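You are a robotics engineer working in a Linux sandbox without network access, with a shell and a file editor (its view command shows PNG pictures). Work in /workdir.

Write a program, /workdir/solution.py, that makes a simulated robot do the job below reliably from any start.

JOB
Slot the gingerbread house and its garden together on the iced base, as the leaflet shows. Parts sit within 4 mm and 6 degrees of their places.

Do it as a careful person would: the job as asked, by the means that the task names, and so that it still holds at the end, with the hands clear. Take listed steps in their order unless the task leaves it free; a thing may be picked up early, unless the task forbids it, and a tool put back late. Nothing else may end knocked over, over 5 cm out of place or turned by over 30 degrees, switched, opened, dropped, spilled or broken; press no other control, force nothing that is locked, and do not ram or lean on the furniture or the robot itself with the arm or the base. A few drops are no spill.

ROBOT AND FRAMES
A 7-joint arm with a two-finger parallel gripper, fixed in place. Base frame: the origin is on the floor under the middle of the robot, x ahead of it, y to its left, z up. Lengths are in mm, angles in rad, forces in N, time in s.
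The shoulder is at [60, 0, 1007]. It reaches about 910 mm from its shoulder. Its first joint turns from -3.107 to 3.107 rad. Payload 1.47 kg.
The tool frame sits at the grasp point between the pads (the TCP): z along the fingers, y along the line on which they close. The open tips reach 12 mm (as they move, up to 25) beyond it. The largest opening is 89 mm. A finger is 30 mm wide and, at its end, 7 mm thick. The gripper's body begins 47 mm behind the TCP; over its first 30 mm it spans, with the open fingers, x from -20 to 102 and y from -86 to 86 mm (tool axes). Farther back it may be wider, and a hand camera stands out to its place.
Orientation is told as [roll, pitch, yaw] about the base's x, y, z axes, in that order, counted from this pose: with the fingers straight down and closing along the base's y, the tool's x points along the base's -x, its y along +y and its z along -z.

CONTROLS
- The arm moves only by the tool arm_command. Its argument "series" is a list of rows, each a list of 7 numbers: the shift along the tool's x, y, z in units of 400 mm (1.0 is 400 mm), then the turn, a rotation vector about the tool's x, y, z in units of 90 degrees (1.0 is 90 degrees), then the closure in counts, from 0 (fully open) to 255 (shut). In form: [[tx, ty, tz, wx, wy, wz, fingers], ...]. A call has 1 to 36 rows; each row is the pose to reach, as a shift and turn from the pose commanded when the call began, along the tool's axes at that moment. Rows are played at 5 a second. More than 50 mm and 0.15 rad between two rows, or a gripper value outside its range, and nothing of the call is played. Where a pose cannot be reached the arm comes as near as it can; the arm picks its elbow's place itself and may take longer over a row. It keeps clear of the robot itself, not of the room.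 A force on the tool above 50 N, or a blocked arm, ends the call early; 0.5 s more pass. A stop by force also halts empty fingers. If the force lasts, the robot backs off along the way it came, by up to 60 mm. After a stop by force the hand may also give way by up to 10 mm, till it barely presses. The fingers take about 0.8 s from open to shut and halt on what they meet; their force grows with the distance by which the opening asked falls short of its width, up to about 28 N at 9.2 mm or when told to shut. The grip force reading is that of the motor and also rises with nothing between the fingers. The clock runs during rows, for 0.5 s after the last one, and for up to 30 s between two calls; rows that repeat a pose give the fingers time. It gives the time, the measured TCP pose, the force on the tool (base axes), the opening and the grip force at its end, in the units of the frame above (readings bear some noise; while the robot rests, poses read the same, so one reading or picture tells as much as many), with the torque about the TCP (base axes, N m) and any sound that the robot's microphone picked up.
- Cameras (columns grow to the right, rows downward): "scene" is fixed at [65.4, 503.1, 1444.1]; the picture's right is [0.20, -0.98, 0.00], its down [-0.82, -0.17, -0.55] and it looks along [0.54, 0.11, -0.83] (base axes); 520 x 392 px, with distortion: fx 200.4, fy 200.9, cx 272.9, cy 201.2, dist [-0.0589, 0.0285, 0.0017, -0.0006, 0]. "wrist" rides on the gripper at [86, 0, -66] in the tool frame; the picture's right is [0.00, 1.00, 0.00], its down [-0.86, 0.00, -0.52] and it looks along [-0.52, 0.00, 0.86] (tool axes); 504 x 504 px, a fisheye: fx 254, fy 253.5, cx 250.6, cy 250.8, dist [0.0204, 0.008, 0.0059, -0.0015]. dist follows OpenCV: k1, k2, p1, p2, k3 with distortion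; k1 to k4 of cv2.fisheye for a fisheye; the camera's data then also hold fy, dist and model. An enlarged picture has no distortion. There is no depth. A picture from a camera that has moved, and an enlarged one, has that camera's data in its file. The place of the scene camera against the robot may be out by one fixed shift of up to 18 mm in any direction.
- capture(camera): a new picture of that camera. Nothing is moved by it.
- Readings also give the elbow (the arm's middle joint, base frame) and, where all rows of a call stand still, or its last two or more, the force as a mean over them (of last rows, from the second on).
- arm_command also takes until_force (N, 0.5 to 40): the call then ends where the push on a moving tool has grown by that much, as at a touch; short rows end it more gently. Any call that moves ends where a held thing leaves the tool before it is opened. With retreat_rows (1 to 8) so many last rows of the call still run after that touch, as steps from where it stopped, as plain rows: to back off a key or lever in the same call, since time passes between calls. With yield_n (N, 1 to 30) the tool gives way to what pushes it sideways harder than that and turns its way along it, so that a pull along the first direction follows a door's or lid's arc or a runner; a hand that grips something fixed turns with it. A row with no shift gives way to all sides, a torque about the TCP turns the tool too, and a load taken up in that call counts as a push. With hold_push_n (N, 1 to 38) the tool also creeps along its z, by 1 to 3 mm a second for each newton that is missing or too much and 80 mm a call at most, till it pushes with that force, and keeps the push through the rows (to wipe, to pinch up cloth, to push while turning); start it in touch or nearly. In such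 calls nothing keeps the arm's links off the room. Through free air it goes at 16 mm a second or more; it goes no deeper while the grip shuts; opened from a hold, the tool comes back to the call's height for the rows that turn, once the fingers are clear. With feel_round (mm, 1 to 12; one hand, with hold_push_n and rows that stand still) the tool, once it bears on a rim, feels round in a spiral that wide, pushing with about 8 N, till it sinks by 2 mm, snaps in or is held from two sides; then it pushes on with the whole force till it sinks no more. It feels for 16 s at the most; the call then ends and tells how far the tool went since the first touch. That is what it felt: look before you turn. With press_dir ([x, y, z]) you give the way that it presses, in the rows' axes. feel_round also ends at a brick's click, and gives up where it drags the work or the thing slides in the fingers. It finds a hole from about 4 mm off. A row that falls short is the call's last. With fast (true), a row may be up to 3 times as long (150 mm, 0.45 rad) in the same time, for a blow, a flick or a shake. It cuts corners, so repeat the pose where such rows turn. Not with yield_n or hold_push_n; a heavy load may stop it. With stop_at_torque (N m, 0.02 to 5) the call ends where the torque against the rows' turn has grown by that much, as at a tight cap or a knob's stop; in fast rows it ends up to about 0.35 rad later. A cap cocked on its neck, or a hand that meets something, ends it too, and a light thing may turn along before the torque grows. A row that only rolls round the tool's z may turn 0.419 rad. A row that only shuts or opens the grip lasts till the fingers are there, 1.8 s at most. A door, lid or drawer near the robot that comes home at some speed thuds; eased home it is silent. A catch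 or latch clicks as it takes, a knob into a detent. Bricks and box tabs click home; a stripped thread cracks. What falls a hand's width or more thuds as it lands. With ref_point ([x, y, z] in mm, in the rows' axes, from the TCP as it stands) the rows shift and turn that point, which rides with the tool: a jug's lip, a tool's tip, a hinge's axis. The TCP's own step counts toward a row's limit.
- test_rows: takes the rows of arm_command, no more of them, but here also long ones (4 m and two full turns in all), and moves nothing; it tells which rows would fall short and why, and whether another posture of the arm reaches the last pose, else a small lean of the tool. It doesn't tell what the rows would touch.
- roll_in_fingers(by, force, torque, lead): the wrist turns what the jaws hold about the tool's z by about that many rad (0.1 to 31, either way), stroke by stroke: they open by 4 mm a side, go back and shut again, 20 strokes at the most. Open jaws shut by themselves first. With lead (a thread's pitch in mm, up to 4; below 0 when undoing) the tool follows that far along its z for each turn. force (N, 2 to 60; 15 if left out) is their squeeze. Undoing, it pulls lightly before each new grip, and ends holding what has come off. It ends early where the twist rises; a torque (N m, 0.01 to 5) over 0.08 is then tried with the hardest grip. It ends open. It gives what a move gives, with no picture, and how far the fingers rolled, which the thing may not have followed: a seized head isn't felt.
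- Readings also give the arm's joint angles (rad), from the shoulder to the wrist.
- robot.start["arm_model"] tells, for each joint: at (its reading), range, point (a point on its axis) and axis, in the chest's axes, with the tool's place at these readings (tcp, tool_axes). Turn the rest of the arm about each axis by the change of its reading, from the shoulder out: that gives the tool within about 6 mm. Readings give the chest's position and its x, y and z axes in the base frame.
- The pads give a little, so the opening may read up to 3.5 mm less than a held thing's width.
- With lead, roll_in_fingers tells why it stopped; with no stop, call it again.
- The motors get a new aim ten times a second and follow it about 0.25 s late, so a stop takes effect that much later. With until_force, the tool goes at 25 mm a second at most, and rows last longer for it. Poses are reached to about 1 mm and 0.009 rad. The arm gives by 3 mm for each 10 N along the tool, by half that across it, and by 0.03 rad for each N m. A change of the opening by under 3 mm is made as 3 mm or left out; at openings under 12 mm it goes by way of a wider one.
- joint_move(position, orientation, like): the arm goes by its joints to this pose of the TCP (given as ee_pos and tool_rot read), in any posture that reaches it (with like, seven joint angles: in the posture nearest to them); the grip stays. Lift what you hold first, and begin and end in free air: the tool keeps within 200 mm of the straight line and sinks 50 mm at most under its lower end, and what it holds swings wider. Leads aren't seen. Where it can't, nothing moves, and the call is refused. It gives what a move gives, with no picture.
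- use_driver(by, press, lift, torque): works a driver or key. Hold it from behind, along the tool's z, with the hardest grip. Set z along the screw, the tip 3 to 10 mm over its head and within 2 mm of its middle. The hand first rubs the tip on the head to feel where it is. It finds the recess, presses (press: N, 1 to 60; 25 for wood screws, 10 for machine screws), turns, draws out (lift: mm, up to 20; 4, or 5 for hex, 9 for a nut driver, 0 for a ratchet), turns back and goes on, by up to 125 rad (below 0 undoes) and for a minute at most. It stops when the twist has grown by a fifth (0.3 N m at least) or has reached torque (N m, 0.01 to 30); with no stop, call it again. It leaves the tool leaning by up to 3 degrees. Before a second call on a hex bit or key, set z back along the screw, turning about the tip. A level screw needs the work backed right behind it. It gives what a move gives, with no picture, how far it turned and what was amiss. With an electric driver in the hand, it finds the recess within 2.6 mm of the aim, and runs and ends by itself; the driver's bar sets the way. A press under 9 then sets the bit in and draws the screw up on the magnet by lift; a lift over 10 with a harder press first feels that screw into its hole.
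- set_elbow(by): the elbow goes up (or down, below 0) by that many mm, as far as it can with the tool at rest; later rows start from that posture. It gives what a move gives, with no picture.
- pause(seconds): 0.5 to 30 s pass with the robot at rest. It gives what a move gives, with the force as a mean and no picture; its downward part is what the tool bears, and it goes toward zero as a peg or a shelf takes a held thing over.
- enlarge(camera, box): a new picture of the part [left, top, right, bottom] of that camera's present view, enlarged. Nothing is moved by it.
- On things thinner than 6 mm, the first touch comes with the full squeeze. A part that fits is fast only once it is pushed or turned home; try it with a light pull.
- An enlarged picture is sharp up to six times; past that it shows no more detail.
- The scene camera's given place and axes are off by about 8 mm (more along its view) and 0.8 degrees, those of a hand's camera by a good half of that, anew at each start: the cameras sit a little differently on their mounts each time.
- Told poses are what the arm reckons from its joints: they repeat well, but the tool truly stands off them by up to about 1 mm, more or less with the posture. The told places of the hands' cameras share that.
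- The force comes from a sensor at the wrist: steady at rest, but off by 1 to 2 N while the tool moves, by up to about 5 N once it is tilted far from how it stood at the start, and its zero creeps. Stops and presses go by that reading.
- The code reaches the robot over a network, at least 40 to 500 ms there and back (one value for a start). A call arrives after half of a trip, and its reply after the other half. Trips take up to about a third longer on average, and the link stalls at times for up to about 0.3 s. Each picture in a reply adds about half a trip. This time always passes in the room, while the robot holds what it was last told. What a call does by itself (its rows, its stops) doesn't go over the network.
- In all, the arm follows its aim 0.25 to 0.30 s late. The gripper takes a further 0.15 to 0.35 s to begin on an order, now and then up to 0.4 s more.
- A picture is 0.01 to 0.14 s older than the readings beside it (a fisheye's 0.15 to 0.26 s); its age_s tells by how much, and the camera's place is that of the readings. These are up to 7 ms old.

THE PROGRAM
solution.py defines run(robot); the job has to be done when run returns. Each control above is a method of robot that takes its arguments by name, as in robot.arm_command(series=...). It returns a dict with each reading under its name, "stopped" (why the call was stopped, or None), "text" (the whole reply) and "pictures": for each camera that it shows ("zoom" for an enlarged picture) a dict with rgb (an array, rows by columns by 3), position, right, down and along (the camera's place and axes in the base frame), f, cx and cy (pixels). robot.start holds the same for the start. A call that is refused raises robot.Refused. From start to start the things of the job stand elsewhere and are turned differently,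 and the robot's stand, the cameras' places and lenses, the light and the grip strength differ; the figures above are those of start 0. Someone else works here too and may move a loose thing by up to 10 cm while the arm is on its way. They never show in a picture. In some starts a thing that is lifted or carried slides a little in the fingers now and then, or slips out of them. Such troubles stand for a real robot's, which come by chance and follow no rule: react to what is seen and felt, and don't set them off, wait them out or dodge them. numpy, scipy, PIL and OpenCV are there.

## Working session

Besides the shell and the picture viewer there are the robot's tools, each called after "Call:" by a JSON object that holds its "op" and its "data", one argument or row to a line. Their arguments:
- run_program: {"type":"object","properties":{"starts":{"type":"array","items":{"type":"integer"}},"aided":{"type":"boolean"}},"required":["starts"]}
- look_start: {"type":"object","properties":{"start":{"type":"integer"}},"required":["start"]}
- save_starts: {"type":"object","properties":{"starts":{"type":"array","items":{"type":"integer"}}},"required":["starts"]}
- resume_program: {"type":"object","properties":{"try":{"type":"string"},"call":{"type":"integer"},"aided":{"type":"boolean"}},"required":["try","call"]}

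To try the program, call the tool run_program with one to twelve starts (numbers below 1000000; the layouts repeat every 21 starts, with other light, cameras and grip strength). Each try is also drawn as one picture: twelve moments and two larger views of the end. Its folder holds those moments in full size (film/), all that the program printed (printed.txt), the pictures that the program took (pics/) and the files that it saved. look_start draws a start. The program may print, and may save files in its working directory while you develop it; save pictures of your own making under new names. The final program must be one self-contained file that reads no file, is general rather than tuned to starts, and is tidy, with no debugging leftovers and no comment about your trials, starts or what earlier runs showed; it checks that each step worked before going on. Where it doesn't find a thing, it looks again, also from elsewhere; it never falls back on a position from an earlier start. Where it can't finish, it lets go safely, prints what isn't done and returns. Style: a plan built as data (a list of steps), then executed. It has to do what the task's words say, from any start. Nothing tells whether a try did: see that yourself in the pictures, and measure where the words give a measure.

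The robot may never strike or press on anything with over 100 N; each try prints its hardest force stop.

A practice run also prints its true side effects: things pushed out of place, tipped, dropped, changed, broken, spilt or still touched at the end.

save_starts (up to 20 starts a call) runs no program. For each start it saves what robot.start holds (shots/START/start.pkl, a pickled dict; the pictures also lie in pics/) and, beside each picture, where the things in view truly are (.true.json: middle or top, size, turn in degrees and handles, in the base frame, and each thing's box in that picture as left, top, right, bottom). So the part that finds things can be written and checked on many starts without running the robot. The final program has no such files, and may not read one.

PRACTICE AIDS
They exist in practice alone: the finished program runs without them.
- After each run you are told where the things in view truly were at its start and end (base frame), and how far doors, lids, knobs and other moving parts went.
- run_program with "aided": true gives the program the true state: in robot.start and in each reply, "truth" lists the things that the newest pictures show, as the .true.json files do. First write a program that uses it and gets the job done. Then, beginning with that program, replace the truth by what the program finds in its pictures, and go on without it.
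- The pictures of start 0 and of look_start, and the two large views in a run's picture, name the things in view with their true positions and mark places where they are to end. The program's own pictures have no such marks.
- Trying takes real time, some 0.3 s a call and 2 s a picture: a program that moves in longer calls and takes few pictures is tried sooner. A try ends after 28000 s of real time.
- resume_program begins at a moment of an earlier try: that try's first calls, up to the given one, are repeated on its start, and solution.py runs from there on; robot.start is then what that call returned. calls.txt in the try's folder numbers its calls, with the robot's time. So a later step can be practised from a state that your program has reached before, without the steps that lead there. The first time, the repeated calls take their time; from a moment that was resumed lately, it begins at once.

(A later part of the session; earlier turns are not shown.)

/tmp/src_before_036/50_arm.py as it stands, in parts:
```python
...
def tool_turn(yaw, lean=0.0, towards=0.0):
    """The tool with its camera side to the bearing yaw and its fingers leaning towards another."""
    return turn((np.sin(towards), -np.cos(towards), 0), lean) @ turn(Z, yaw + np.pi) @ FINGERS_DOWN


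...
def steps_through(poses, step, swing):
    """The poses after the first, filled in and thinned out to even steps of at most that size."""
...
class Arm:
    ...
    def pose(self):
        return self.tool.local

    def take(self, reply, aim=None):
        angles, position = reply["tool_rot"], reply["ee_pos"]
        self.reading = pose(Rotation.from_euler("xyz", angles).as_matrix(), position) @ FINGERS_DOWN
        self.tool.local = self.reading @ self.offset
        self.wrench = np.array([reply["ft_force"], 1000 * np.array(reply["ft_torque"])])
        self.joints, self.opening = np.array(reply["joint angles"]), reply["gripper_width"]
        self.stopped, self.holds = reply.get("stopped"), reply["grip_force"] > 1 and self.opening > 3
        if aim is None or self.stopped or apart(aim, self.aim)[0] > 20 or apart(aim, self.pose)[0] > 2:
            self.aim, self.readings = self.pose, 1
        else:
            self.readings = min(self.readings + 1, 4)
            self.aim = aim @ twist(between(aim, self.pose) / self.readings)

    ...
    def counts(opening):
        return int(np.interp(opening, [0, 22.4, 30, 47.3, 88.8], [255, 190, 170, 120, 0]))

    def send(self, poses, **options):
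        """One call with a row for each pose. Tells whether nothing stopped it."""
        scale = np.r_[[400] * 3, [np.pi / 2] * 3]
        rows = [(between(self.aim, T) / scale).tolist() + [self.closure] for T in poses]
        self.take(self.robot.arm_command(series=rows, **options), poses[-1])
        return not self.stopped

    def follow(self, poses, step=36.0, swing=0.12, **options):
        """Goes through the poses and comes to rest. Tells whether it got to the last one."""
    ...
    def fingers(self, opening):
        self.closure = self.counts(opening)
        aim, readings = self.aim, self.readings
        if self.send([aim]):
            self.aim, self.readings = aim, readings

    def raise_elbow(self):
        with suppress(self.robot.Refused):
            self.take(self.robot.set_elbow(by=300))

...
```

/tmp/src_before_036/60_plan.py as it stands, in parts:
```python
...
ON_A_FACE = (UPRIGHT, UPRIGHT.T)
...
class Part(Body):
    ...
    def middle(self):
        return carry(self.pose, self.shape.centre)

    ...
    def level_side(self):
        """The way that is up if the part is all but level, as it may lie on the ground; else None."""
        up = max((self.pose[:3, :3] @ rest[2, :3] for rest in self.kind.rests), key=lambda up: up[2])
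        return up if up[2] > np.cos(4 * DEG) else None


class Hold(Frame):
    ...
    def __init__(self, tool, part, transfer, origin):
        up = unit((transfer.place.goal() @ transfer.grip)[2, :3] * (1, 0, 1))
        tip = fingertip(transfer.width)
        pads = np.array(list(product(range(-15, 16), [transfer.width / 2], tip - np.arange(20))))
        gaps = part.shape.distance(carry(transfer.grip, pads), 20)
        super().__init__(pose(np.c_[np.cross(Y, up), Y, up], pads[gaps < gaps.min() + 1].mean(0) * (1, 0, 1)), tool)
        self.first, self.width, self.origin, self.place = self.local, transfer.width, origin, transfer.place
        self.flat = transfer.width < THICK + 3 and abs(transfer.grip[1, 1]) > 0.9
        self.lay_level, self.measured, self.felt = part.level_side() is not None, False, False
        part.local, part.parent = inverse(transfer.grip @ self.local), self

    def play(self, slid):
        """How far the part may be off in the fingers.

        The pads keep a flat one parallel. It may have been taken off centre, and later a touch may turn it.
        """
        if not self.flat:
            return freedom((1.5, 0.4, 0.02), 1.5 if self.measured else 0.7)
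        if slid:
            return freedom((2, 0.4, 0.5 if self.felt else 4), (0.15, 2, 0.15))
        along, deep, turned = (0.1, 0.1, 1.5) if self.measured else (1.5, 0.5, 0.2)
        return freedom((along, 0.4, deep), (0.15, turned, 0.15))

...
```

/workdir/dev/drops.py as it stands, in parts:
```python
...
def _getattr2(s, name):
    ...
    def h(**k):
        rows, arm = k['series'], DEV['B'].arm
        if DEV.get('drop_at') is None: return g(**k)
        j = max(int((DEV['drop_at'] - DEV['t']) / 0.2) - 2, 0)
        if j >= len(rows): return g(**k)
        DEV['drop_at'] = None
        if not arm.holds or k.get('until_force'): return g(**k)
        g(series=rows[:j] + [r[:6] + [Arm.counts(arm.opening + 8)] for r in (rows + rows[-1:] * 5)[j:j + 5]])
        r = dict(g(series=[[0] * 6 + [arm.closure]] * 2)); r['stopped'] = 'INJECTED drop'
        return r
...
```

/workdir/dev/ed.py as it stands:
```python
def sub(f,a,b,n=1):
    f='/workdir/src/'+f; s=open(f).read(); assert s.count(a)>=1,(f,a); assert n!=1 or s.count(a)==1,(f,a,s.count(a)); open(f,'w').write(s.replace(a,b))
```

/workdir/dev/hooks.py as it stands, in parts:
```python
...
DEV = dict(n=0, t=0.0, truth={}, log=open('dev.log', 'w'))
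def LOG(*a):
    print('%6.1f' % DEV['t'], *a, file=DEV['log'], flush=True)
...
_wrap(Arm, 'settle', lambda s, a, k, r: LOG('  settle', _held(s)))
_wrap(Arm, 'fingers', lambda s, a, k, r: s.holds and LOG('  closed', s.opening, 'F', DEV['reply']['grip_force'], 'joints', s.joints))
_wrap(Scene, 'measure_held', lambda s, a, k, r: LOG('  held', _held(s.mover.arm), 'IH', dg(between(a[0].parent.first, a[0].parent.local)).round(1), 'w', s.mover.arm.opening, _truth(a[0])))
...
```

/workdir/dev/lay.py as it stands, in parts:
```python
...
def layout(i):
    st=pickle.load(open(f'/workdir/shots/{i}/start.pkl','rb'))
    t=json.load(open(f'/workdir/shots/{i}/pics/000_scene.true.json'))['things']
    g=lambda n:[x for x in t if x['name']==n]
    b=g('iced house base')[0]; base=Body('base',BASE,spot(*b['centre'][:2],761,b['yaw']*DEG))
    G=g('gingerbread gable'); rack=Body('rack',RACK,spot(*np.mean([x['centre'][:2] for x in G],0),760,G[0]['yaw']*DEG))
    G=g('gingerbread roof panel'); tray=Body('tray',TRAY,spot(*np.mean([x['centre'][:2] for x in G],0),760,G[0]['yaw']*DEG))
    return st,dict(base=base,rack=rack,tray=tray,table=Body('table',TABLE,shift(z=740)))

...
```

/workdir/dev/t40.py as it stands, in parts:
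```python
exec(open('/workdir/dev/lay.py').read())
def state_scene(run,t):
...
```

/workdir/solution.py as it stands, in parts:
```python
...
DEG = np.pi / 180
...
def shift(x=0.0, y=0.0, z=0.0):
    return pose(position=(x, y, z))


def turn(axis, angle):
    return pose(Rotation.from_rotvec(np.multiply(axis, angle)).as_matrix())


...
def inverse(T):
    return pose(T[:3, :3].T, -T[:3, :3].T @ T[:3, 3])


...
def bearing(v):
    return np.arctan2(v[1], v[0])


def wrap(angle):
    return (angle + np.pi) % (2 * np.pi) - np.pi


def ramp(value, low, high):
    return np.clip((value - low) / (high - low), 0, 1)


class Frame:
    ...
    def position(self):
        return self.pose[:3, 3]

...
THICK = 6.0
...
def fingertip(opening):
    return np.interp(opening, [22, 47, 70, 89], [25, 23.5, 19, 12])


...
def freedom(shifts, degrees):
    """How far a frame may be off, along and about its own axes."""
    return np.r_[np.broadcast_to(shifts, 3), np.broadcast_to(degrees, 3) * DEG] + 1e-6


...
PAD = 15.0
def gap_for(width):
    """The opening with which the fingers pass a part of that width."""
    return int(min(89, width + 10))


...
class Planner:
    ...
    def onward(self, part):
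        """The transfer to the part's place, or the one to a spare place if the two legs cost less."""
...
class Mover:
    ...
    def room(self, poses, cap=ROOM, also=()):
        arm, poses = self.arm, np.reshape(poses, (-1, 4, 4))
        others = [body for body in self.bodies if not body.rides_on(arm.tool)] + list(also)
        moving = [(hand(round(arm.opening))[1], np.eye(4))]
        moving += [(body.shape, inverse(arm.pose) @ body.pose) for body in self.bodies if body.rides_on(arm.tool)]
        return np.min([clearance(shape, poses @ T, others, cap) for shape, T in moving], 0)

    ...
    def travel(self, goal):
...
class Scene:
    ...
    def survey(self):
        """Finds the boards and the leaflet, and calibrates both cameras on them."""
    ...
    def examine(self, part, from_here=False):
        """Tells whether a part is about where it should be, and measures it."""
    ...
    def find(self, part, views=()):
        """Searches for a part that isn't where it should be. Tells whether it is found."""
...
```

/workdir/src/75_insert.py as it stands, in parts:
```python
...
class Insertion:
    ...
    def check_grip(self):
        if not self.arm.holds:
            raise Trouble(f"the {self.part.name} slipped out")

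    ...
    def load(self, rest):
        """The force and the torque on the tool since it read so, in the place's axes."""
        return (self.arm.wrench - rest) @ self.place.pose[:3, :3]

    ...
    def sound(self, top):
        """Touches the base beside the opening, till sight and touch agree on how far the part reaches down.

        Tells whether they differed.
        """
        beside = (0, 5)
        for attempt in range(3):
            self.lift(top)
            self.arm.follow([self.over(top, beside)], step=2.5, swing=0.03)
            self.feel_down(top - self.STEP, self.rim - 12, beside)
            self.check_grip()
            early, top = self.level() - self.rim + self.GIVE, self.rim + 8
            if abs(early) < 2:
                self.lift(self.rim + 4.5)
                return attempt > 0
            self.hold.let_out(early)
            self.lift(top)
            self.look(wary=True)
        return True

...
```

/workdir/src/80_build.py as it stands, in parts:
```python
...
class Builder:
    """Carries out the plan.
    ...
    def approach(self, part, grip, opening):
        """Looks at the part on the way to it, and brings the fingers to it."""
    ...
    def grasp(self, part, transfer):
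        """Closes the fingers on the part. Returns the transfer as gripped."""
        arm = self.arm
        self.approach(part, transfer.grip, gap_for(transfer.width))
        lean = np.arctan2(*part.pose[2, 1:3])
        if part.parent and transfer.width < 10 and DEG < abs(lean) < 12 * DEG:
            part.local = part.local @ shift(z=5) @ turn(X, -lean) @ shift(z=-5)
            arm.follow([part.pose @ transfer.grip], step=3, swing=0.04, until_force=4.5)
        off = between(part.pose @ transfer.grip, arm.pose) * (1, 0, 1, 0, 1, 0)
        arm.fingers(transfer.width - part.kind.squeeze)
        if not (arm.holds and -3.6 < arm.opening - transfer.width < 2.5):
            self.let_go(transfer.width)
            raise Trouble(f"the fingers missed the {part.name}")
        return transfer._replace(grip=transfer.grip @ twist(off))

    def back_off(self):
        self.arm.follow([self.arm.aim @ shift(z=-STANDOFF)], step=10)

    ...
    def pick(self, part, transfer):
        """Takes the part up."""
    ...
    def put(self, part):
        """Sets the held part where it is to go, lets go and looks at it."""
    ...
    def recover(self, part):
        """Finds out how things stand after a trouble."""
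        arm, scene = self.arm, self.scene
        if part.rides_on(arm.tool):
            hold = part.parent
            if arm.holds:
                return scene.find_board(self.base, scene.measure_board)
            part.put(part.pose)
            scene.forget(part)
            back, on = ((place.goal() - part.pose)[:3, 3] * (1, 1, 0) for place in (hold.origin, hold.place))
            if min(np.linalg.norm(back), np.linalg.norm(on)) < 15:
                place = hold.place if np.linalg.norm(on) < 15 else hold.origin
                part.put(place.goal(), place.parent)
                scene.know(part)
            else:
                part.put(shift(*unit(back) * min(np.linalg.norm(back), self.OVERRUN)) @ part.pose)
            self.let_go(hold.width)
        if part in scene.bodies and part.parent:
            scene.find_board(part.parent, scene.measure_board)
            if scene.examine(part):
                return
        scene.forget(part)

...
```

```bash
cd /workdir && python3 - <<'EOF'
import sys,pickle
sys.path.insert(0,'/workdir/dev')
from ed import sub
print({i:[round(v) for v in pickle.load(open(f'/workdir/shots/{i}/start.pkl','rb'))['ee_pos']] for i in range(11)})
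tab={i:[round(v) for v in pickle.load(open(f'/workdir/shots/{i}/start.pkl','rb'))['ee_pos']] for i in range(11)}
open('/workdir/dev/which.py','w').write(f'''
_TAB = {tab}
def which(robot):
    return min(_TAB, key=lambda i: np.linalg.norm(np.subtract(_TAB[i], robot.start['ee_pos'])))
''')
sub('80_build.py', "        arm.fingers(transfer.width - part.kind.squeeze)\n        if not (arm.holds and -3.6 < arm.opening - transfer.width < 2.5):",
 "        arm.fingers(transfer.width - part.kind.squeeze - 4 * ramp(transfer.width, 20, 60))\n        if not arm.holds(transfer.width):")
sub('50_arm.py', '''        self.stopped, self.holds = reply.get("stopped"), reply["grip_force"] > 1 and self.opening > 3
''','''        self.stopped, self.grip_force = reply.get("stopped"), reply["grip_force"]
''')
sub('50_arm.py', '''    def raise_elbow(self):''','''    def holds(self, width):
        """Tells whether the fingers press on something of about that width."""
        return self.grip_force > 1 and max(3, width - 4.5) < self.opening < width + 2.5 and "left" not in str(self.stopped)

    def raise_elbow(self):''')
sub('75_insert.py', "        if not self.arm.holds:\n", "        if not self.arm.holds(self.hold.width):\n")
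sub('80_build.py', "            if arm.holds:\n", "            if arm.holds(hold.width):\n")
sub('75_insert.py', "beside = (0, 5)", "beside = (0, 8)")
sub('60_plan.py', "            return freedom((1.5, 0.4, 0.02), 1.5 if self.measured else 0.7)", "            return freedom((0.4 if self.skims else 1.5, 0.4, 0.02), 1.5 if self.measured else 0.7)")
sub('60_plan.py', "        self.lay_level, self.measured, self.felt = part.level_side() is not None, False, False\n",
 "        self.lay_level, self.measured, self.felt = part.level_side() is not None, False, False\n        self.skims = self.lay_level and part.kind.rests is ON_A_FACE\n")
s=open('/workdir/dev/hooks.py').read()
s=s.replace("s.holds and LOG('  closed'","s.grip_force > 1 and s.opening > 3 and LOG('  closed'")
open('/workdir/dev/hooks.py','w').write(s)
s=open('/workdir/dev/drops.py').read()
s=s.replace("not arm.holds or","arm.grip_force < 1 or").replace("'INJECTED drop'","'INJECTED drop, left the tool'").replace("Arm.counts(arm.opening + 8)","Arm.counts(arm.opening + 14)")
open('/workdir/dev/drops.py','w').write(s)
EOF
cat > dev/x41.py <<'EOF'

def _friction(self):
    arm, sc = self.arm, self.scene
    arm.fingers(gap_for(THICK)); sc.survey()
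    n = which(arm.robot); rack = sc.boards['rack']
    force, opening, step = {1: (2, 16, 2.5), 3: (4, 0, 2.5), 5: (8, 16, 2.5), 7: (4, 16, 8)}[n]
    LOG('PARAMS', force, opening, step)
    for k in (0, 11):
        part = sc.parts[k]
        self.pick(part, self.planner.onward(part))
        goal = rack.pose @ shift(66, -72 if k == 0 else -108, 3) @ turn(X, (-25 if k == 0 else -25) * DEG) if k == 0 else rack.pose @ shift(-30, -150, 3) @ turn(Z, 0) @ turn(X, 25 * DEG)
        if k == 0: goal = rack.pose @ shift(66, -88, 3) @ turn(X, -25 * DEG)
        else: goal = sc.base.pose @ shift(-20, -30, 3) @ turn(X, -25 * DEG)
        T = goal @ inverse(part.pose) @ arm.pose
        self.mover.travel(shift(z=25) @ T); arm.follow([T], step=4, until_force=4)
        hold = part.parent; part.put(part.pose); arm.fingers(40); self.back_off()
        sc.find(part)
        for lean, (dx, dy, dr) in ((0, (0, -14, 0)), (0, (0, 14, 0)), (0, (25, 0, 0)), (30, (-25, 0, 0)), (30, (0, -14, 0)), (-30, (0, 14, 0)), (0, (0, 0, 15)), (30, (0, 0, -15))):
            board = rack if k == 0 else sc.base
            top = board.position[2] + 6; yaw = bearing(board.pose[:, 0]) - np.pi / 2
            T = shift(*part.middle[:2], top) @ tool_turn(yaw if k == 0 else yaw + np.pi) @ turn(Y, lean * DEG) @ shift(np.sign(lean) * PAD, 0, -fingertip(opening))
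            if self.mover.room(shift(z=8) @ T)[0] < 2: T = shift(*part.middle[:2], top) @ tool_turn(yaw + np.pi / 2) @ turn(Y, lean * DEG) @ shift(np.sign(lean) * PAD, 0, -fingertip(opening))
            d = board.pose[:3, :3] @ (dx, dy, 0); before = part.middle; yaw0 = bearing(part.pose[:, 0])
            move = shift(*part.middle + d) @ turn(Z, dr * DEG) @ shift(*-part.middle)
            try:
                self.approach(part, inverse(part.pose) @ T, opening)
            except Trouble: continue
            way = steps_through([arm.aim, move @ arm.aim], step, 0.03); held = inverse(arm.pose) @ part.pose
            for rows in [[arm.aim] * 8, way + way[-1:] * 2]:
                height = shift(z=arm.aim[2, 3] - rows[0][2, 3])
                arm.send([height @ U for U in rows], hold_push_n=force, press_dir=(-Z @ arm.aim[:3, :3]).tolist())
            P0 = part.pose; there = arm.pose @ held; part.put(shift(z=part.position[2] - there[2, 3]) @ there); self.back_off()
            if not sc.examine(part, from_here=True):
                part.put(P0)
                if not sc.examine(part): sc.find(part)
            LOG('RESULT', part.name, 'lean', lean, (dx, dy, dr), 'moved', ((part.middle - before) @ board.pose[:3, :3]).round(1), '%.1f' % (wrap(2 * (bearing(part.pose[:, 0]) - yaw0)) / 2 / DEG))
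Builder.build = _friction
DEV['limit'] = 800
EOF
./build.sh dev/hooks.py dev/which.py dev/x41.py && python3 -c "import ast;ast.parse(open('solution.py').read())"; grep -n "holds" src/*.py | cut -c1-140
```

```text
{0: [455, 37, 1048], 1: [434, 306, 1012], 2: [268, 304, 1006], 3: [-37, 462, 1066], 4: [282, 231, 1002], 5: [179, 341, 1088], 6: [242, 392, 1017], 7: [447, 291, 1020], 8: [137, 434, 1083], 9: [454, 82, 1087], 10: [346, 143, 1065]}
src/45_search.py:165:    The relief holds the height of the ground in each cell of the map.
src/50_arm.py:181:    def holds(self, width):
src/60_plan.py:176:# first meets what takes it, and the stock is where the kit holds the part.
src/70_scene.py:56:    """Takes the hand, and what it holds, from place to place without touching anything."""
src/75_insert.py:25:        far_end holds the log odds that its +x end did, and push is the sideways force on it.
src/75_insert.py:61:        if not self.arm.holds(self.hold.width):
src/80_build.py:114:        if not arm.holds(transfer.width):
src/80_build.py:176:            if arm.holds(hold.width):
```

```bash
cd /workdir; ls; ls runs | tail -8; wc -l src/*.py; cat dev/x41.py; cat build.sh
```

```text
__pycache__
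build.sh
dev
mont.py
pics
runs
shots
solution.py
src
start0
v
034_start5
034_start7
035_start0
035_start1
035_start3
035_start4
036_start4
036_start6
   115 src/00_head.py
   184 src/10_solids.py
   124 src/20_shapes.py
   120 src/30_views.py
   148 src/40_fit.py
   226 src/45_search.py
   220 src/50_arm.py
   199 src/60_plan.py
   261 src/65_grips.py
   528 src/70_scene.py
   177 src/75_insert.py
   272 src/80_build.py
  2574 total

def _friction(self):
    arm, sc = self.arm, self.scene
    arm.fingers(gap_for(THICK)); sc.survey()
    n = which(arm.robot); rack = sc.boards['rack']
    force, opening, step = {1: (2, 16, 2.5), 3: (4, 0, 2.5), 5: (8, 16, 2.5), 7: (4, 16, 8)}[n]
    LOG('PARAMS', force, opening, step)
    for k in (0, 11):
        part = sc.parts[k]
        self.pick(part, self.planner.onward(part))
        goal = rack.pose @ shift(66, -72 if k == 0 else -108, 3) @ turn(X, (-25 if k == 0 else -25) * DEG) if k == 0 else rack.pose @ shift(-30, -150, 3) @ turn(Z, 0) @ turn(X, 25 * DEG)
        if k == 0: goal = rack.pose @ shift(66, -88, 3) @ turn(X, -25 * DEG)
        else: goal = sc.base.pose @ shift(-20, -30, 3) @ turn(X, -25 * DEG)
        T = goal @ inverse(part.pose) @ arm.pose
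        self.mover.travel(shift(z=25) @ T); arm.follow([T], step=4, until_force=4)
        hold = part.parent; part.put(part.pose); arm.fingers(40); self.back_off()
        sc.find(part)
        for lean, (dx, dy, dr) in ((0, (0, -14, 0)), (0, (0, 14, 0)), (0, (25, 0, 0)), (30, (-25, 0, 0)), (30, (0, -14, 0)), (-30, (0, 14, 0)), (0, (0, 0, 15)), (30, (0, 0, -15))):
            board = rack if k == 0 else sc.base
            top = board.position[2] + 6; yaw = bearing(board.pose[:, 0]) - np.pi / 2
            T = shift(*part.middle[:2], top) @ tool_turn(yaw if k == 0 else yaw + np.pi) @ turn(Y, lean * DEG) @ shift(np.sign(lean) * PAD, 0, -fingertip(opening))
            if self.mover.room(shift(z=8) @ T)[0] < 2: T = shift(*part.middle[:2], top) @ tool_turn(yaw + np.pi / 2) @ turn(Y, lean * DEG) @ shift(np.sign(lean) * PAD, 0, -fingertip(opening))
            d = board.pose[:3, :3] @ (dx, dy, 0); before = part.middle; yaw0 = bearing(part.pose[:, 0])
            move = shift(*part.middle + d) @ turn(Z, dr * DEG) @ shift(*-part.middle)
            try:
                self.approach(part, inverse(part.pose) @ T, opening)
            except Trouble: continue
            way = steps_through([arm.aim, move @ arm.aim], step, 0.03); held = inverse(arm.pose) @ part.pose
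            for rows in [[arm.aim] * 8, way + way[-1:] * 2]:
                height = shift(z=arm.aim[2, 3] - rows[0][2, 3])
                arm.send([height @ U for U in rows], hold_push_n=force, press_dir=(-Z @ arm.aim[:3, :3]).tolist())
            P0 = part.pose; there = arm.pose @ held; part.put(shift(z=part.position[2] - there[2, 3]) @ there); self.back_off()
            if not sc.examine(part, from_here=True):
                part.put(P0)
                if not sc.examine(part): sc.find(part)
            LOG('RESULT', part.name, 'lean', lean, (dx, dy, dr), 'moved', ((part.middle - before) @ board.pose[:3, :3]).round(1), '%.1f' % (wrap(2 * (bearing(part.pose[:, 0]) - yaw0)) / 2 / DEG))
Builder.build = _friction
DEV['limit'] = 800
#!/bin/bash
# build.sh [extra files appended]
cat /workdir/src/[0-9]*.py "$@" > /workdir/solution.py
```

```bash
cd /workdir; cat src/00_head.py src/10_solids.py src/20_shapes.py
```

```text
"""Builds the gingerbread house and its garden on the iced base, in the leaflet's order.

Every thing is known by its shape. It is found by its colours, and its pose is then measured by
fitting its outline to the pictures. Lengths are in mm, angles in rad, poses are 4 x 4 matrices.
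"""

from collections import namedtuple
from contextlib import suppress
from functools import lru_cache
from itertools import product

import cv2
import numpy as np
from scipy.ndimage import (gaussian_filter, gaussian_filter1d, grey_opening, maximum_filter, minimum_filter,
                           uniform_filter, uniform_filter1d)
from scipy.spatial.transform import Rotation
from scipy.special import expit

X, Y, Z = np.eye(3)
DEG = np.pi / 180


# ---------------------------------------------------------------------------------------------
# Poses
# ---------------------------------------------------------------------------------------------

def unit(v):
    v = np.asarray(v, float)
    return v / (np.linalg.norm(v, axis=-1, keepdims=True) + 1e-12)


def pose(rotation=np.eye(3), position=(0, 0, 0)):
    T = np.eye(4)
    T[:3, :3], T[:3, 3] = rotation, position
    return T


def shift(x=0.0, y=0.0, z=0.0):
    return pose(position=(x, y, z))


def turn(axis, angle):
    return pose(Rotation.from_rotvec(np.multiply(axis, angle)).as_matrix())


def spot(x, y, z=0.0, yaw=0.0):
    return shift(x, y, z) @ turn(Z, yaw)


def inverse(T):
    return pose(T[:3, :3].T, -T[:3, :3].T @ T[:3, 3])


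def twist(step):
    """The pose given by a shift and a rotation vector."""
    return pose(Rotation.from_rotvec(step[3:]).as_matrix(), step[:3])


def between(A, B):
    """The shift and the rotation vector from A to B, in A's axes."""
    T = inverse(A) @ B
    return np.r_[T[:3, 3], Rotation.from_matrix(T[:3, :3]).as_rotvec()]


def apart(A, B):
    """The distance and the angle between two poses."""
    step = between(A, B)
    return np.linalg.norm(step[:3]), np.linalg.norm(step[3:])


def carry(T, points):
    return np.asarray(points, float) @ T[:3, :3].T + T[:3, 3]


def bearing(v):
    return np.arctan2(v[1], v[0])


def wrap(angle):
    return (angle + np.pi) % (2 * np.pi) - np.pi


def ramp(value, low, high):
    return np.clip((value - low) / (high - low), 0, 1)


class Frame:
    """A pose that rides on another one."""

    def __init__(self, local, parent=None):
        self.local, self.parent = local, parent

    @property
    def pose(self):
        return self.local if self.parent is None else self.parent.pose @ self.local

    @property
    def position(self):
        return self.pose[:3, 3]

    def put(self, T, parent=None):
        self.local, self.parent = (T if parent is None else inverse(parent.pose) @ T), parent

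    def rides_on(self, frame):
        return self is frame or (self.parent is not None and self.parent.rides_on(frame))


class Body(Frame):
    """A thing of known shape."""

    def __init__(self, name, shape, local, parent=None):
        super().__init__(local, parent)
        self.name, self.shape = name, shape


# ---------------------------------------------------------------------------------------------
# Solids
# ---------------------------------------------------------------------------------------------

Edges = namedtuple("Edges", "points tangents left right colours")


class Region:
    """The signed distance to a flat outline with holes."""

    def __init__(self, outline, holes=()):
        outline = np.array(outline, float)
        self.cell = max(0.2, np.ptp(outline, axis=0).max() / 700)
        self.low, self.high = outline.min(0) - 20, outline.max(0) + 20
        mask = np.zeros(np.ceil((self.high - self.low) / self.cell).astype(int)[::-1] + 1, np.uint8)
        for fill, loop in [(1, outline)] + [(0, hole) for hole in holes]:
            corners = np.round((np.array(loop) - self.low) / self.cell * 16).astype(np.int32)
            cv2.fillPoly(mask, [corners], fill, shift=4)
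        outside, inside = (cv2.distanceTransform(m, cv2.DIST_L2, 0) for m in (1 - mask, mask))
        self.field = (outside - inside) * self.cell

    def distance(self, u, v):
        near_u, near_v = np.clip(u, self.low[0], self.high[0]), np.clip(v, self.low[1], self.high[1])
        column = ((near_u - self.low[0]) / self.cell + 0.5).astype(int)
        row = ((near_v - self.low[1]) / self.cell + 0.5).astype(int)
        return self.field[row, column] + np.hypot(u - near_u, v - near_v)


def loft_edges(rings, colours, spacing, caps=None):
    """Points along the edges of the skin over a stack of rings, with the normals on both sides."""
    onward = np.roll(rings, -1, 1)
    faces = unit(np.cross(onward[:-1] - rings[1:], onward[1:] - rings[:-1]))
    if caps is None:
        caps = unit([-np.cross(rings[0], onward[0]).sum(0), np.cross(rings[-1], onward[-1]).sum(0)])
    bands = np.concatenate([np.broadcast_to(caps[0], faces[:1].shape), faces,
                            np.broadcast_to(caps[1], faces[:1].shape)])
    colours = np.broadcast_to(colours, len(rings))[:, None].repeat(rings.shape[1], 1)
    around, along = (rings, onward, bands[:-1], bands[1:]), (rings[:-1], rings[1:], np.roll(faces, 1, 1), faces)
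    start, end, left, right = (np.r_[a.reshape(-1, 3), b.reshape(-1, 3)] for a, b in zip(around, along))
    colours = np.r_[colours.ravel(), colours[:-1].ravel()]
    counts = np.ceil(np.linalg.norm(end - start, axis=1) / spacing).astype(int)
    edge = np.repeat(np.arange(len(counts)), counts)
    share = (np.arange(len(edge)) - (np.cumsum(counts) - counts)[edge] + 0.5) / counts[edge]
    points = start[edge] + share[:, None] * (end - start)[edge]
    return Edges(points, unit(end - start)[edge], left[edge], right[edge], colours[edge])


def joined(edge_sets):
    return Edges(*(np.concatenate(field) for field in zip(*edge_sets)))


def counterclockwise(loop):
    loop = np.array(loop, float)
    onward = np.roll(loop, -1, 0)
    return loop if (loop[:, 0] * onward[:, 1] - loop[:, 1] * onward[:, 0]).sum() > 0 else loop[::-1]


class Solid:
    """A piece of a shape: its edges, and the signed distance to it."""

    def __init__(self, colour, edges, field, frame, low, high):
        self.colour, self.field, self.frame, self.back = colour, field, frame, inverse(frame)
        self.low, self.high = np.array(low, float), np.array(high, float)
        self.corners = carry(frame, list(product(*zip(low, high))))
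        self.edges = Edges(carry(frame, edges.points), *(v @ frame[:3, :3].T for v in edges[1:4]), edges.colours)

    def distance(self, points, cap):
        points = carry(self.back, points)
        near = ((points > self.low - cap) & (points < self.high + cap)).all(-1)
        distance = np.full(near.shape, float(cap))
        distance[near] = np.minimum(self.field(points[near]), cap)
        return distance

    def hit(self, origin, rays, margin):
        """How far each ray goes till it comes within the margin of the solid."""
        origin, rays = carry(self.back, origin), rays @ self.frame[:3, :3] + 1e-9
        a, b = (self.low - margin - origin) / rays, (self.high + margin - origin) / rays
        enter, leave = np.maximum(np.minimum(a, b).max(1), 0), np.maximum(a, b).min(1)
        depth, through = np.full(len(rays), np.inf), np.flatnonzero(leave > enter)
        if len(through):
            steps = np.linspace(enter[through], leave[through], 40, axis=1)
            inside = self.field(origin + steps[..., None] * rays[through, None]) < margin
            depth[through] = np.where(inside, steps, np.inf).min(1)
        return depth


def prism(colour, outline, bottom, top, holes=(), frame=np.eye(4), spacing=1.5, rims_only=False):
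    """An outline drawn out along z. With rims_only it is known by the rims of its top face alone."""
    region = Region(outline, holes)

    def field(p):
        across, along = region.distance(p[..., 0], p[..., 1]), np.maximum(bottom - p[..., 2], p[..., 2] - top)
        return np.hypot(np.maximum(across, 0), np.maximum(along, 0)) + np.minimum(np.maximum(across, along), 0)

    loops = [counterclockwise(outline)] + [counterclockwise(hole)[::-1] for hole in holes]
    rings = [np.array([np.c_[loop, np.full(len(loop), z)] for z in (bottom, top)]) for loop in loops]
    edges = joined(loft_edges(ring, colour, spacing, (-Z, Z)) for ring in rings)
    if rims_only:
        edges = Edges(*(column[edges.right[:, 2] > 0.9] for column in edges))
        edges = edges._replace(left=0.01 * edges.left - Z)
    return Solid(colour, edges, field, frame, [*loops[0].min(0), bottom], [*loops[0].max(0), top])


def lathe(colour, profile, frame=np.eye(4), sides=24, spacing=2.0):
    """The solid swept by a profile of (radius, height), listed from the bottom up."""
    region = Region(mirrored(profile))
    rings = np.array([np.c_[circle(r, count=sides), np.full(sides, z)] for r, z in profile])
    return Solid(colour, loft_edges(rings, colour, spacing),
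                 lambda p: region.distance(np.hypot(p[..., 0], p[..., 1]), p[..., 2]),
                 frame, rings.min((0, 1)), rings.max((0, 1)))


def circle(radius, x=0.0, y=0.0, count=24, first=0.0, last=None):
    angles = np.linspace(0, 2 * np.pi, count, endpoint=False) if last is None else np.linspace(first, last, count)
    return np.c_[x + radius * np.cos(angles), y + radius * np.sin(angles)]


def rectangle(length, width, x=0.0, y=0.0, corner=0.0):
    return np.concatenate([
        circle(corner, x + sx * (length / 2 - corner), y + sy * (width / 2 - corner),
               5 if corner else 1, k * np.pi / 2, (k + 1) * np.pi / 2)
        for k, (sx, sy) in enumerate([(1, 1), (-1, 1), (-1, -1), (1, -1)])])


def mirrored(half):
    """The whole outline from its right half, listed from the bottom up."""
    half = np.array(half, float)
    return np.r_[half, half[half[:, 0] > 0][::-1] * (-1, 1)]


class Shape:
    """A union of solids.

    gloss: how much its edges count even where their colour is off
    clarity: the share of its outline that pictures bring out
    """

    def __init__(self, *solids, gloss=0.0, clarity=1.0):
        self.solids, self.gloss, self.clarity = solids, gloss, clarity
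        self.low = np.min([solid.corners.min(0) for solid in solids], 0)
        self.high = np.max([solid.corners.max(0) for solid in solids], 0)
        self.centre, self.radius = (self.low + self.high) / 2, np.linalg.norm(self.high - self.low) / 2
        edges = joined(solid.edges for solid in solids)
        on_skin = np.abs(self.distance(edges.points)) < 0.7
        self.edges = Edges(*(field[on_skin] for field in edges))
        _, sparse = np.unique(np.round(self.edges.points / 3), axis=0, return_index=True)
        self.points = self.edges.points[sparse]

    def distance(self, points, cap=3.0):
        """The signed distance of the points, told up to the cap."""
        near = ((points > self.low - cap) & (points < self.high + cap)).all(-1)
        distance = np.full(near.shape, float(cap))
        if near.any():
            distance[near] = np.min([solid.distance(points[near], cap) for solid in self.solids], 0)
        return distance


def carry_many(poses, points):
    return points @ poses[:, :3, :3].transpose(0, 2, 1) + poses[:, None, :3, 3]


def stood(shape, T):
    """The pose of a shape, turned as T, with its middle over the origin and its lowest point at z = 0."""
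    points = carry(T, shape.edges.points)
    return shift(*-carry(T, shape.centre)[:2], -points[:, 2].min()) @ T


def clearance(shape, poses, bodies, cap):
    """The least distance from the bodies of a shape at each of the poses, told up to the cap."""
    poses = np.reshape(poses, (-1, 4, 4))
    least = np.full(len(poses), float(cap))
    for body in bodies:
        there = inverse(body.pose) @ poses
        back = np.linalg.inv(there)
        near = least > -1
        for one, other, placed in ((shape, body.shape, there), (body.shape, shape, back)):
            corners = carry_many(placed, np.array(list(product(*zip(one.low, one.high)))))
            near &= ((corners.min(1) < other.high + cap) & (corners.max(1) > other.low - cap)).all(1)
        for one, other, placed in ((shape, body.shape, there), (body.shape, shape, back)):
            if near.any():
                least[near] = np.minimum(least[near], other.distance(carry_many(placed[near], one.points), cap).min(1))
    return least


# ---------------------------------------------------------------------------------------------
# The kit, and the hand
# ---------------------------------------------------------------------------------------------

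BROWN, CHOCOLATE, DARK_GREEN, LIGHT_GREEN, RED, WHITE, MINT, ORANGE, INK, PLAIN = range(10)
BLACK = CHOCOLATE

THICK = 6.0
PLAY = 1.2
BOARD = 20.0
DEPTH = 9.0
STOCK_DEPTH = 11.0
SLOPE = 40 * DEG
UPRIGHT = turn(X, np.pi / 2)
SIDEWAYS = pose(np.c_[Y, Z, X])


def plate(colour, half):
    """A flat part that stands on the origin, along x."""
    return Shape(prism(colour, mirrored(half), -THICK / 2, THICK / 2, frame=UPRIGHT))


def slot(length, x, y):
    return rectangle(length + 1.6, THICK + PLAY, x, y)


def slot_across(length, x, y):
    return rectangle(THICK + PLAY, length + 1.6, x, y)


def iced_base():
    holes = [slot(30, 0, -12), circle(12.25, -112, 70), slot(120, 0, 0), slot(120, 0, 80)]
    for side in (-1, 1):
        holes += [slot_across(112, 45 * side, 40), slot(70, 78 * side, -94), circle(4.5, 34 * side, -58),
                  slot(30, 102 * side, -35), slot_across(30, 102 * side, -35)]
    return Shape(prism(WHITE, rectangle(268, 218, corner=15), -DEPTH, 0, holes, spacing=2, rims_only=True),
                 prism(PLAIN, rectangle(280, 230), -BOARD - 1, -DEPTH, spacing=5),
                 *(prism(BROWN, circle(8, 0, -32 - 21 * k), -0.5, 0.3) for k in range(4)))


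def parts_rack():
    holes = [slot(30, 0, -235)] + [slot(length, side * x, y) for side in (-1, 1) for length, x, y in (
        (120, 66, 0), (112, 66, -60), (30, 34, -120), (30, 100, -120), (70, 66, -180))]
    outline = rectangle(272, 300, 0, -115, 12)
    return Shape(prism(WHITE, outline, -STOCK_DEPTH, 0, holes, spacing=3, rims_only=True),
                 prism(PLAIN, outline, -BOARD, -STOCK_DEPTH, spacing=8))


def chocolate_door():
    def arch(radius, foot):
        return np.r_[[(radius, foot)], circle(radius, 0, 34, 9, 0, np.pi), [(-radius, foot)]]

    icing = np.r_[arch(11.8, 11), arch(10.2, 11)[::-1]]
    return Shape(prism(CHOCOLATE, arch(15, 0), -THICK / 2, THICK / 2, frame=UPRIGHT),
                 *(prism(WHITE, icing, y, y + 0.5, frame=UPRIGHT) for y in (-3.1, 2.6)), gloss=0.3, clarity=0.8)


def candy_cane():
    shaft = [(3.7, z) for z in np.linspace(0, 52, 14)]
    solids = [lathe(PLAIN, shaft[::13], sides=16)]
    solids += [lathe(RED, shaft[k:k + 2], sides=16, spacing=1.1) for k in range(1, 13, 2)]
    crook = np.r_[circle(9, 9, 52, 8, np.pi, 0), [(18, 48)]]
    for colour, start, end in zip([RED, WHITE] * 4, crook, crook[1:]):
        frame = shift(start[0], 0, start[1]) @ turn(Y, np.arctan2(*(end - start)))
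        solids.append(lathe(colour, [(4, 0), (4, np.linalg.norm(end - start))], frame, 16, 1.1))
    return Shape(*solids, clarity=0.55)


def sugar_snowman():
    return Shape(
        lathe(WHITE, [(11.5, 0), (11.5, 10), (14, 12.5), (15, 16.5), (14.2, 21.5), (12, 26), (9.5, 29)]),
        lathe(RED, [(10.2, 29), (10.8, 30.5), (10.2, 32)]),
        lathe(WHITE, [(9, 32), (10.6, 35), (11, 38), (10.4, 41.5), (8.5, 45)]),
        lathe(CHOCOLATE, [(11.7, 45), (11.7, 47)]),
        lathe(CHOCOLATE, [(7, 47), (7, 57)]),
        lathe(ORANGE, [(1.3, 10), (1.3, 15)], shift(z=38) @ UPRIGHT, 12, 0.7), gloss=0.7)


TREE = [(15, 0), (15, 12), (27, 12), (16.7, 31), (22.7, 31), (12.3, 49), (17.4, 49)]
WALL = plate(BROWN, [(56, 0), (56, 62), (45, 62), (43.6, 59), (43.6, 31), (36.4, 31), (36.4, 59), (35, 62)])
GABLE = plate(BROWN, [(40, 0), (41.4, 3), (41.4, 32), (48.6, 32), (48.6, 3), (50, 0), (60, 0), (60, 58), (40.2, 74.6),
                      (45.3, 80.6), (46, 83.9), (38.3, 90.3), (35, 89.2), (30.2, 83), (0, 108.3)])
FENCE = plate(BROWN, [(35, 0), (35, 29.6), (28, 36.4), (21, 29.5), (14, 36.4), (7, 29.5), (0, 36.4)])
DARK_TREE = plate(DARK_GREEN, TREE + [(6.7, 66), (5, 66), (3.6, 63), (3.6, 33)])
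LIGHT_TREE = plate(LIGHT_GREEN, [(3.6, 34.6), (3.6, 3), (5, 0)] + TREE + [(0, 76)])
ROOF = Shape(prism(BROWN, rectangle(90, 124), 0, THICK, [rectangle(16, 8.4, 0, y) for y in (-40, 40)]),
             lathe(RED, [(9, 6), (9, 16), (7.5, 20.5), (4.5, 23), (0.5, 24)]))
CHIMNEY = Shape(prism(BROWN, mirrored([(0, 11.5), (14.8, 0), (14.8, 38)]), -13, 13, frame=UPRIGHT),
                prism(WHITE, rectangle(31.4, 27.2, corner=1.5), 38, 40))
DOOR = chocolate_door()
CANE = candy_cane()
SNOWMAN = sugar_snowman()
BASE = iced_base()
RACK = parts_rack()
TRAY = Shape(prism(MINT, rectangle(271, 300, 0, -68, 12), -BOARD, 0, spacing=3, rims_only=True))
LEANING = turn(X, 60 * DEG)
LEAFLET = Shape(prism(PLAIN, rectangle(430, 305, 0, 150), -4, 4, frame=LEANING, spacing=4),
                prism(PLAIN, rectangle(430, 150, 0, 75), 0, 3, spacing=8))
TABLE = Shape(prism(PLAIN, rectangle(3000, 3000), -40, 0, spacing=3000))


def fingertip(opening):
    return np.interp(opening, [22, 47, 70, 89], [25, 23.5, 19, 12])


@lru_cache(maxsize=None)
def hand(opening):
    """The gripper, the hand camera and the wrist, in the tool frame."""
    pad, tip = opening / 2, fingertip(opening)
    knuckle = np.interp(opening, [0, 22, 47, 89], [53, 62, 73, 86])
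    solids = [prism(BLACK, mirrored([(22, -45), (26, -52), (38, -110), (38, -165)]), -54, 54, frame=UPRIGHT, spacing=3),
              prism(BLACK, rectangle(24, 30, -47), -125, -82, spacing=3),
              lathe(BLACK, [(46, -300), (46, -165)], spacing=6)]
    for side in (-1, 1):
        links = [(pad + 1, tip - 40), (pad + 16, tip - 38), (pad + 22, tip - 44), (knuckle - 6, tip - 62),
                 (knuckle, tip - 68), (knuckle, tip - 80), (pad + 1, tip - 80)]
        solids += [prism(BLACK, rectangle(30, 7, 0, side * (pad + 3.5)), tip - 40, tip, spacing=3),
                   prism(BLACK, rectangle(20, 7, 0, side * (pad + 10.5)), tip - 45, tip - 8, spacing=3),
                   prism(BLACK, np.multiply(links, (side, 1)), -18, 18, frame=SIDEWAYS, spacing=3)]
    camera = prism(BLACK, [(30, -135), (30, -100), (74, -66), (100, -62), (111, -75), (111, -110)], -18, 18,
                   frame=UPRIGHT, spacing=3)
    return Shape(*solids), Shape(*solids, camera)
```

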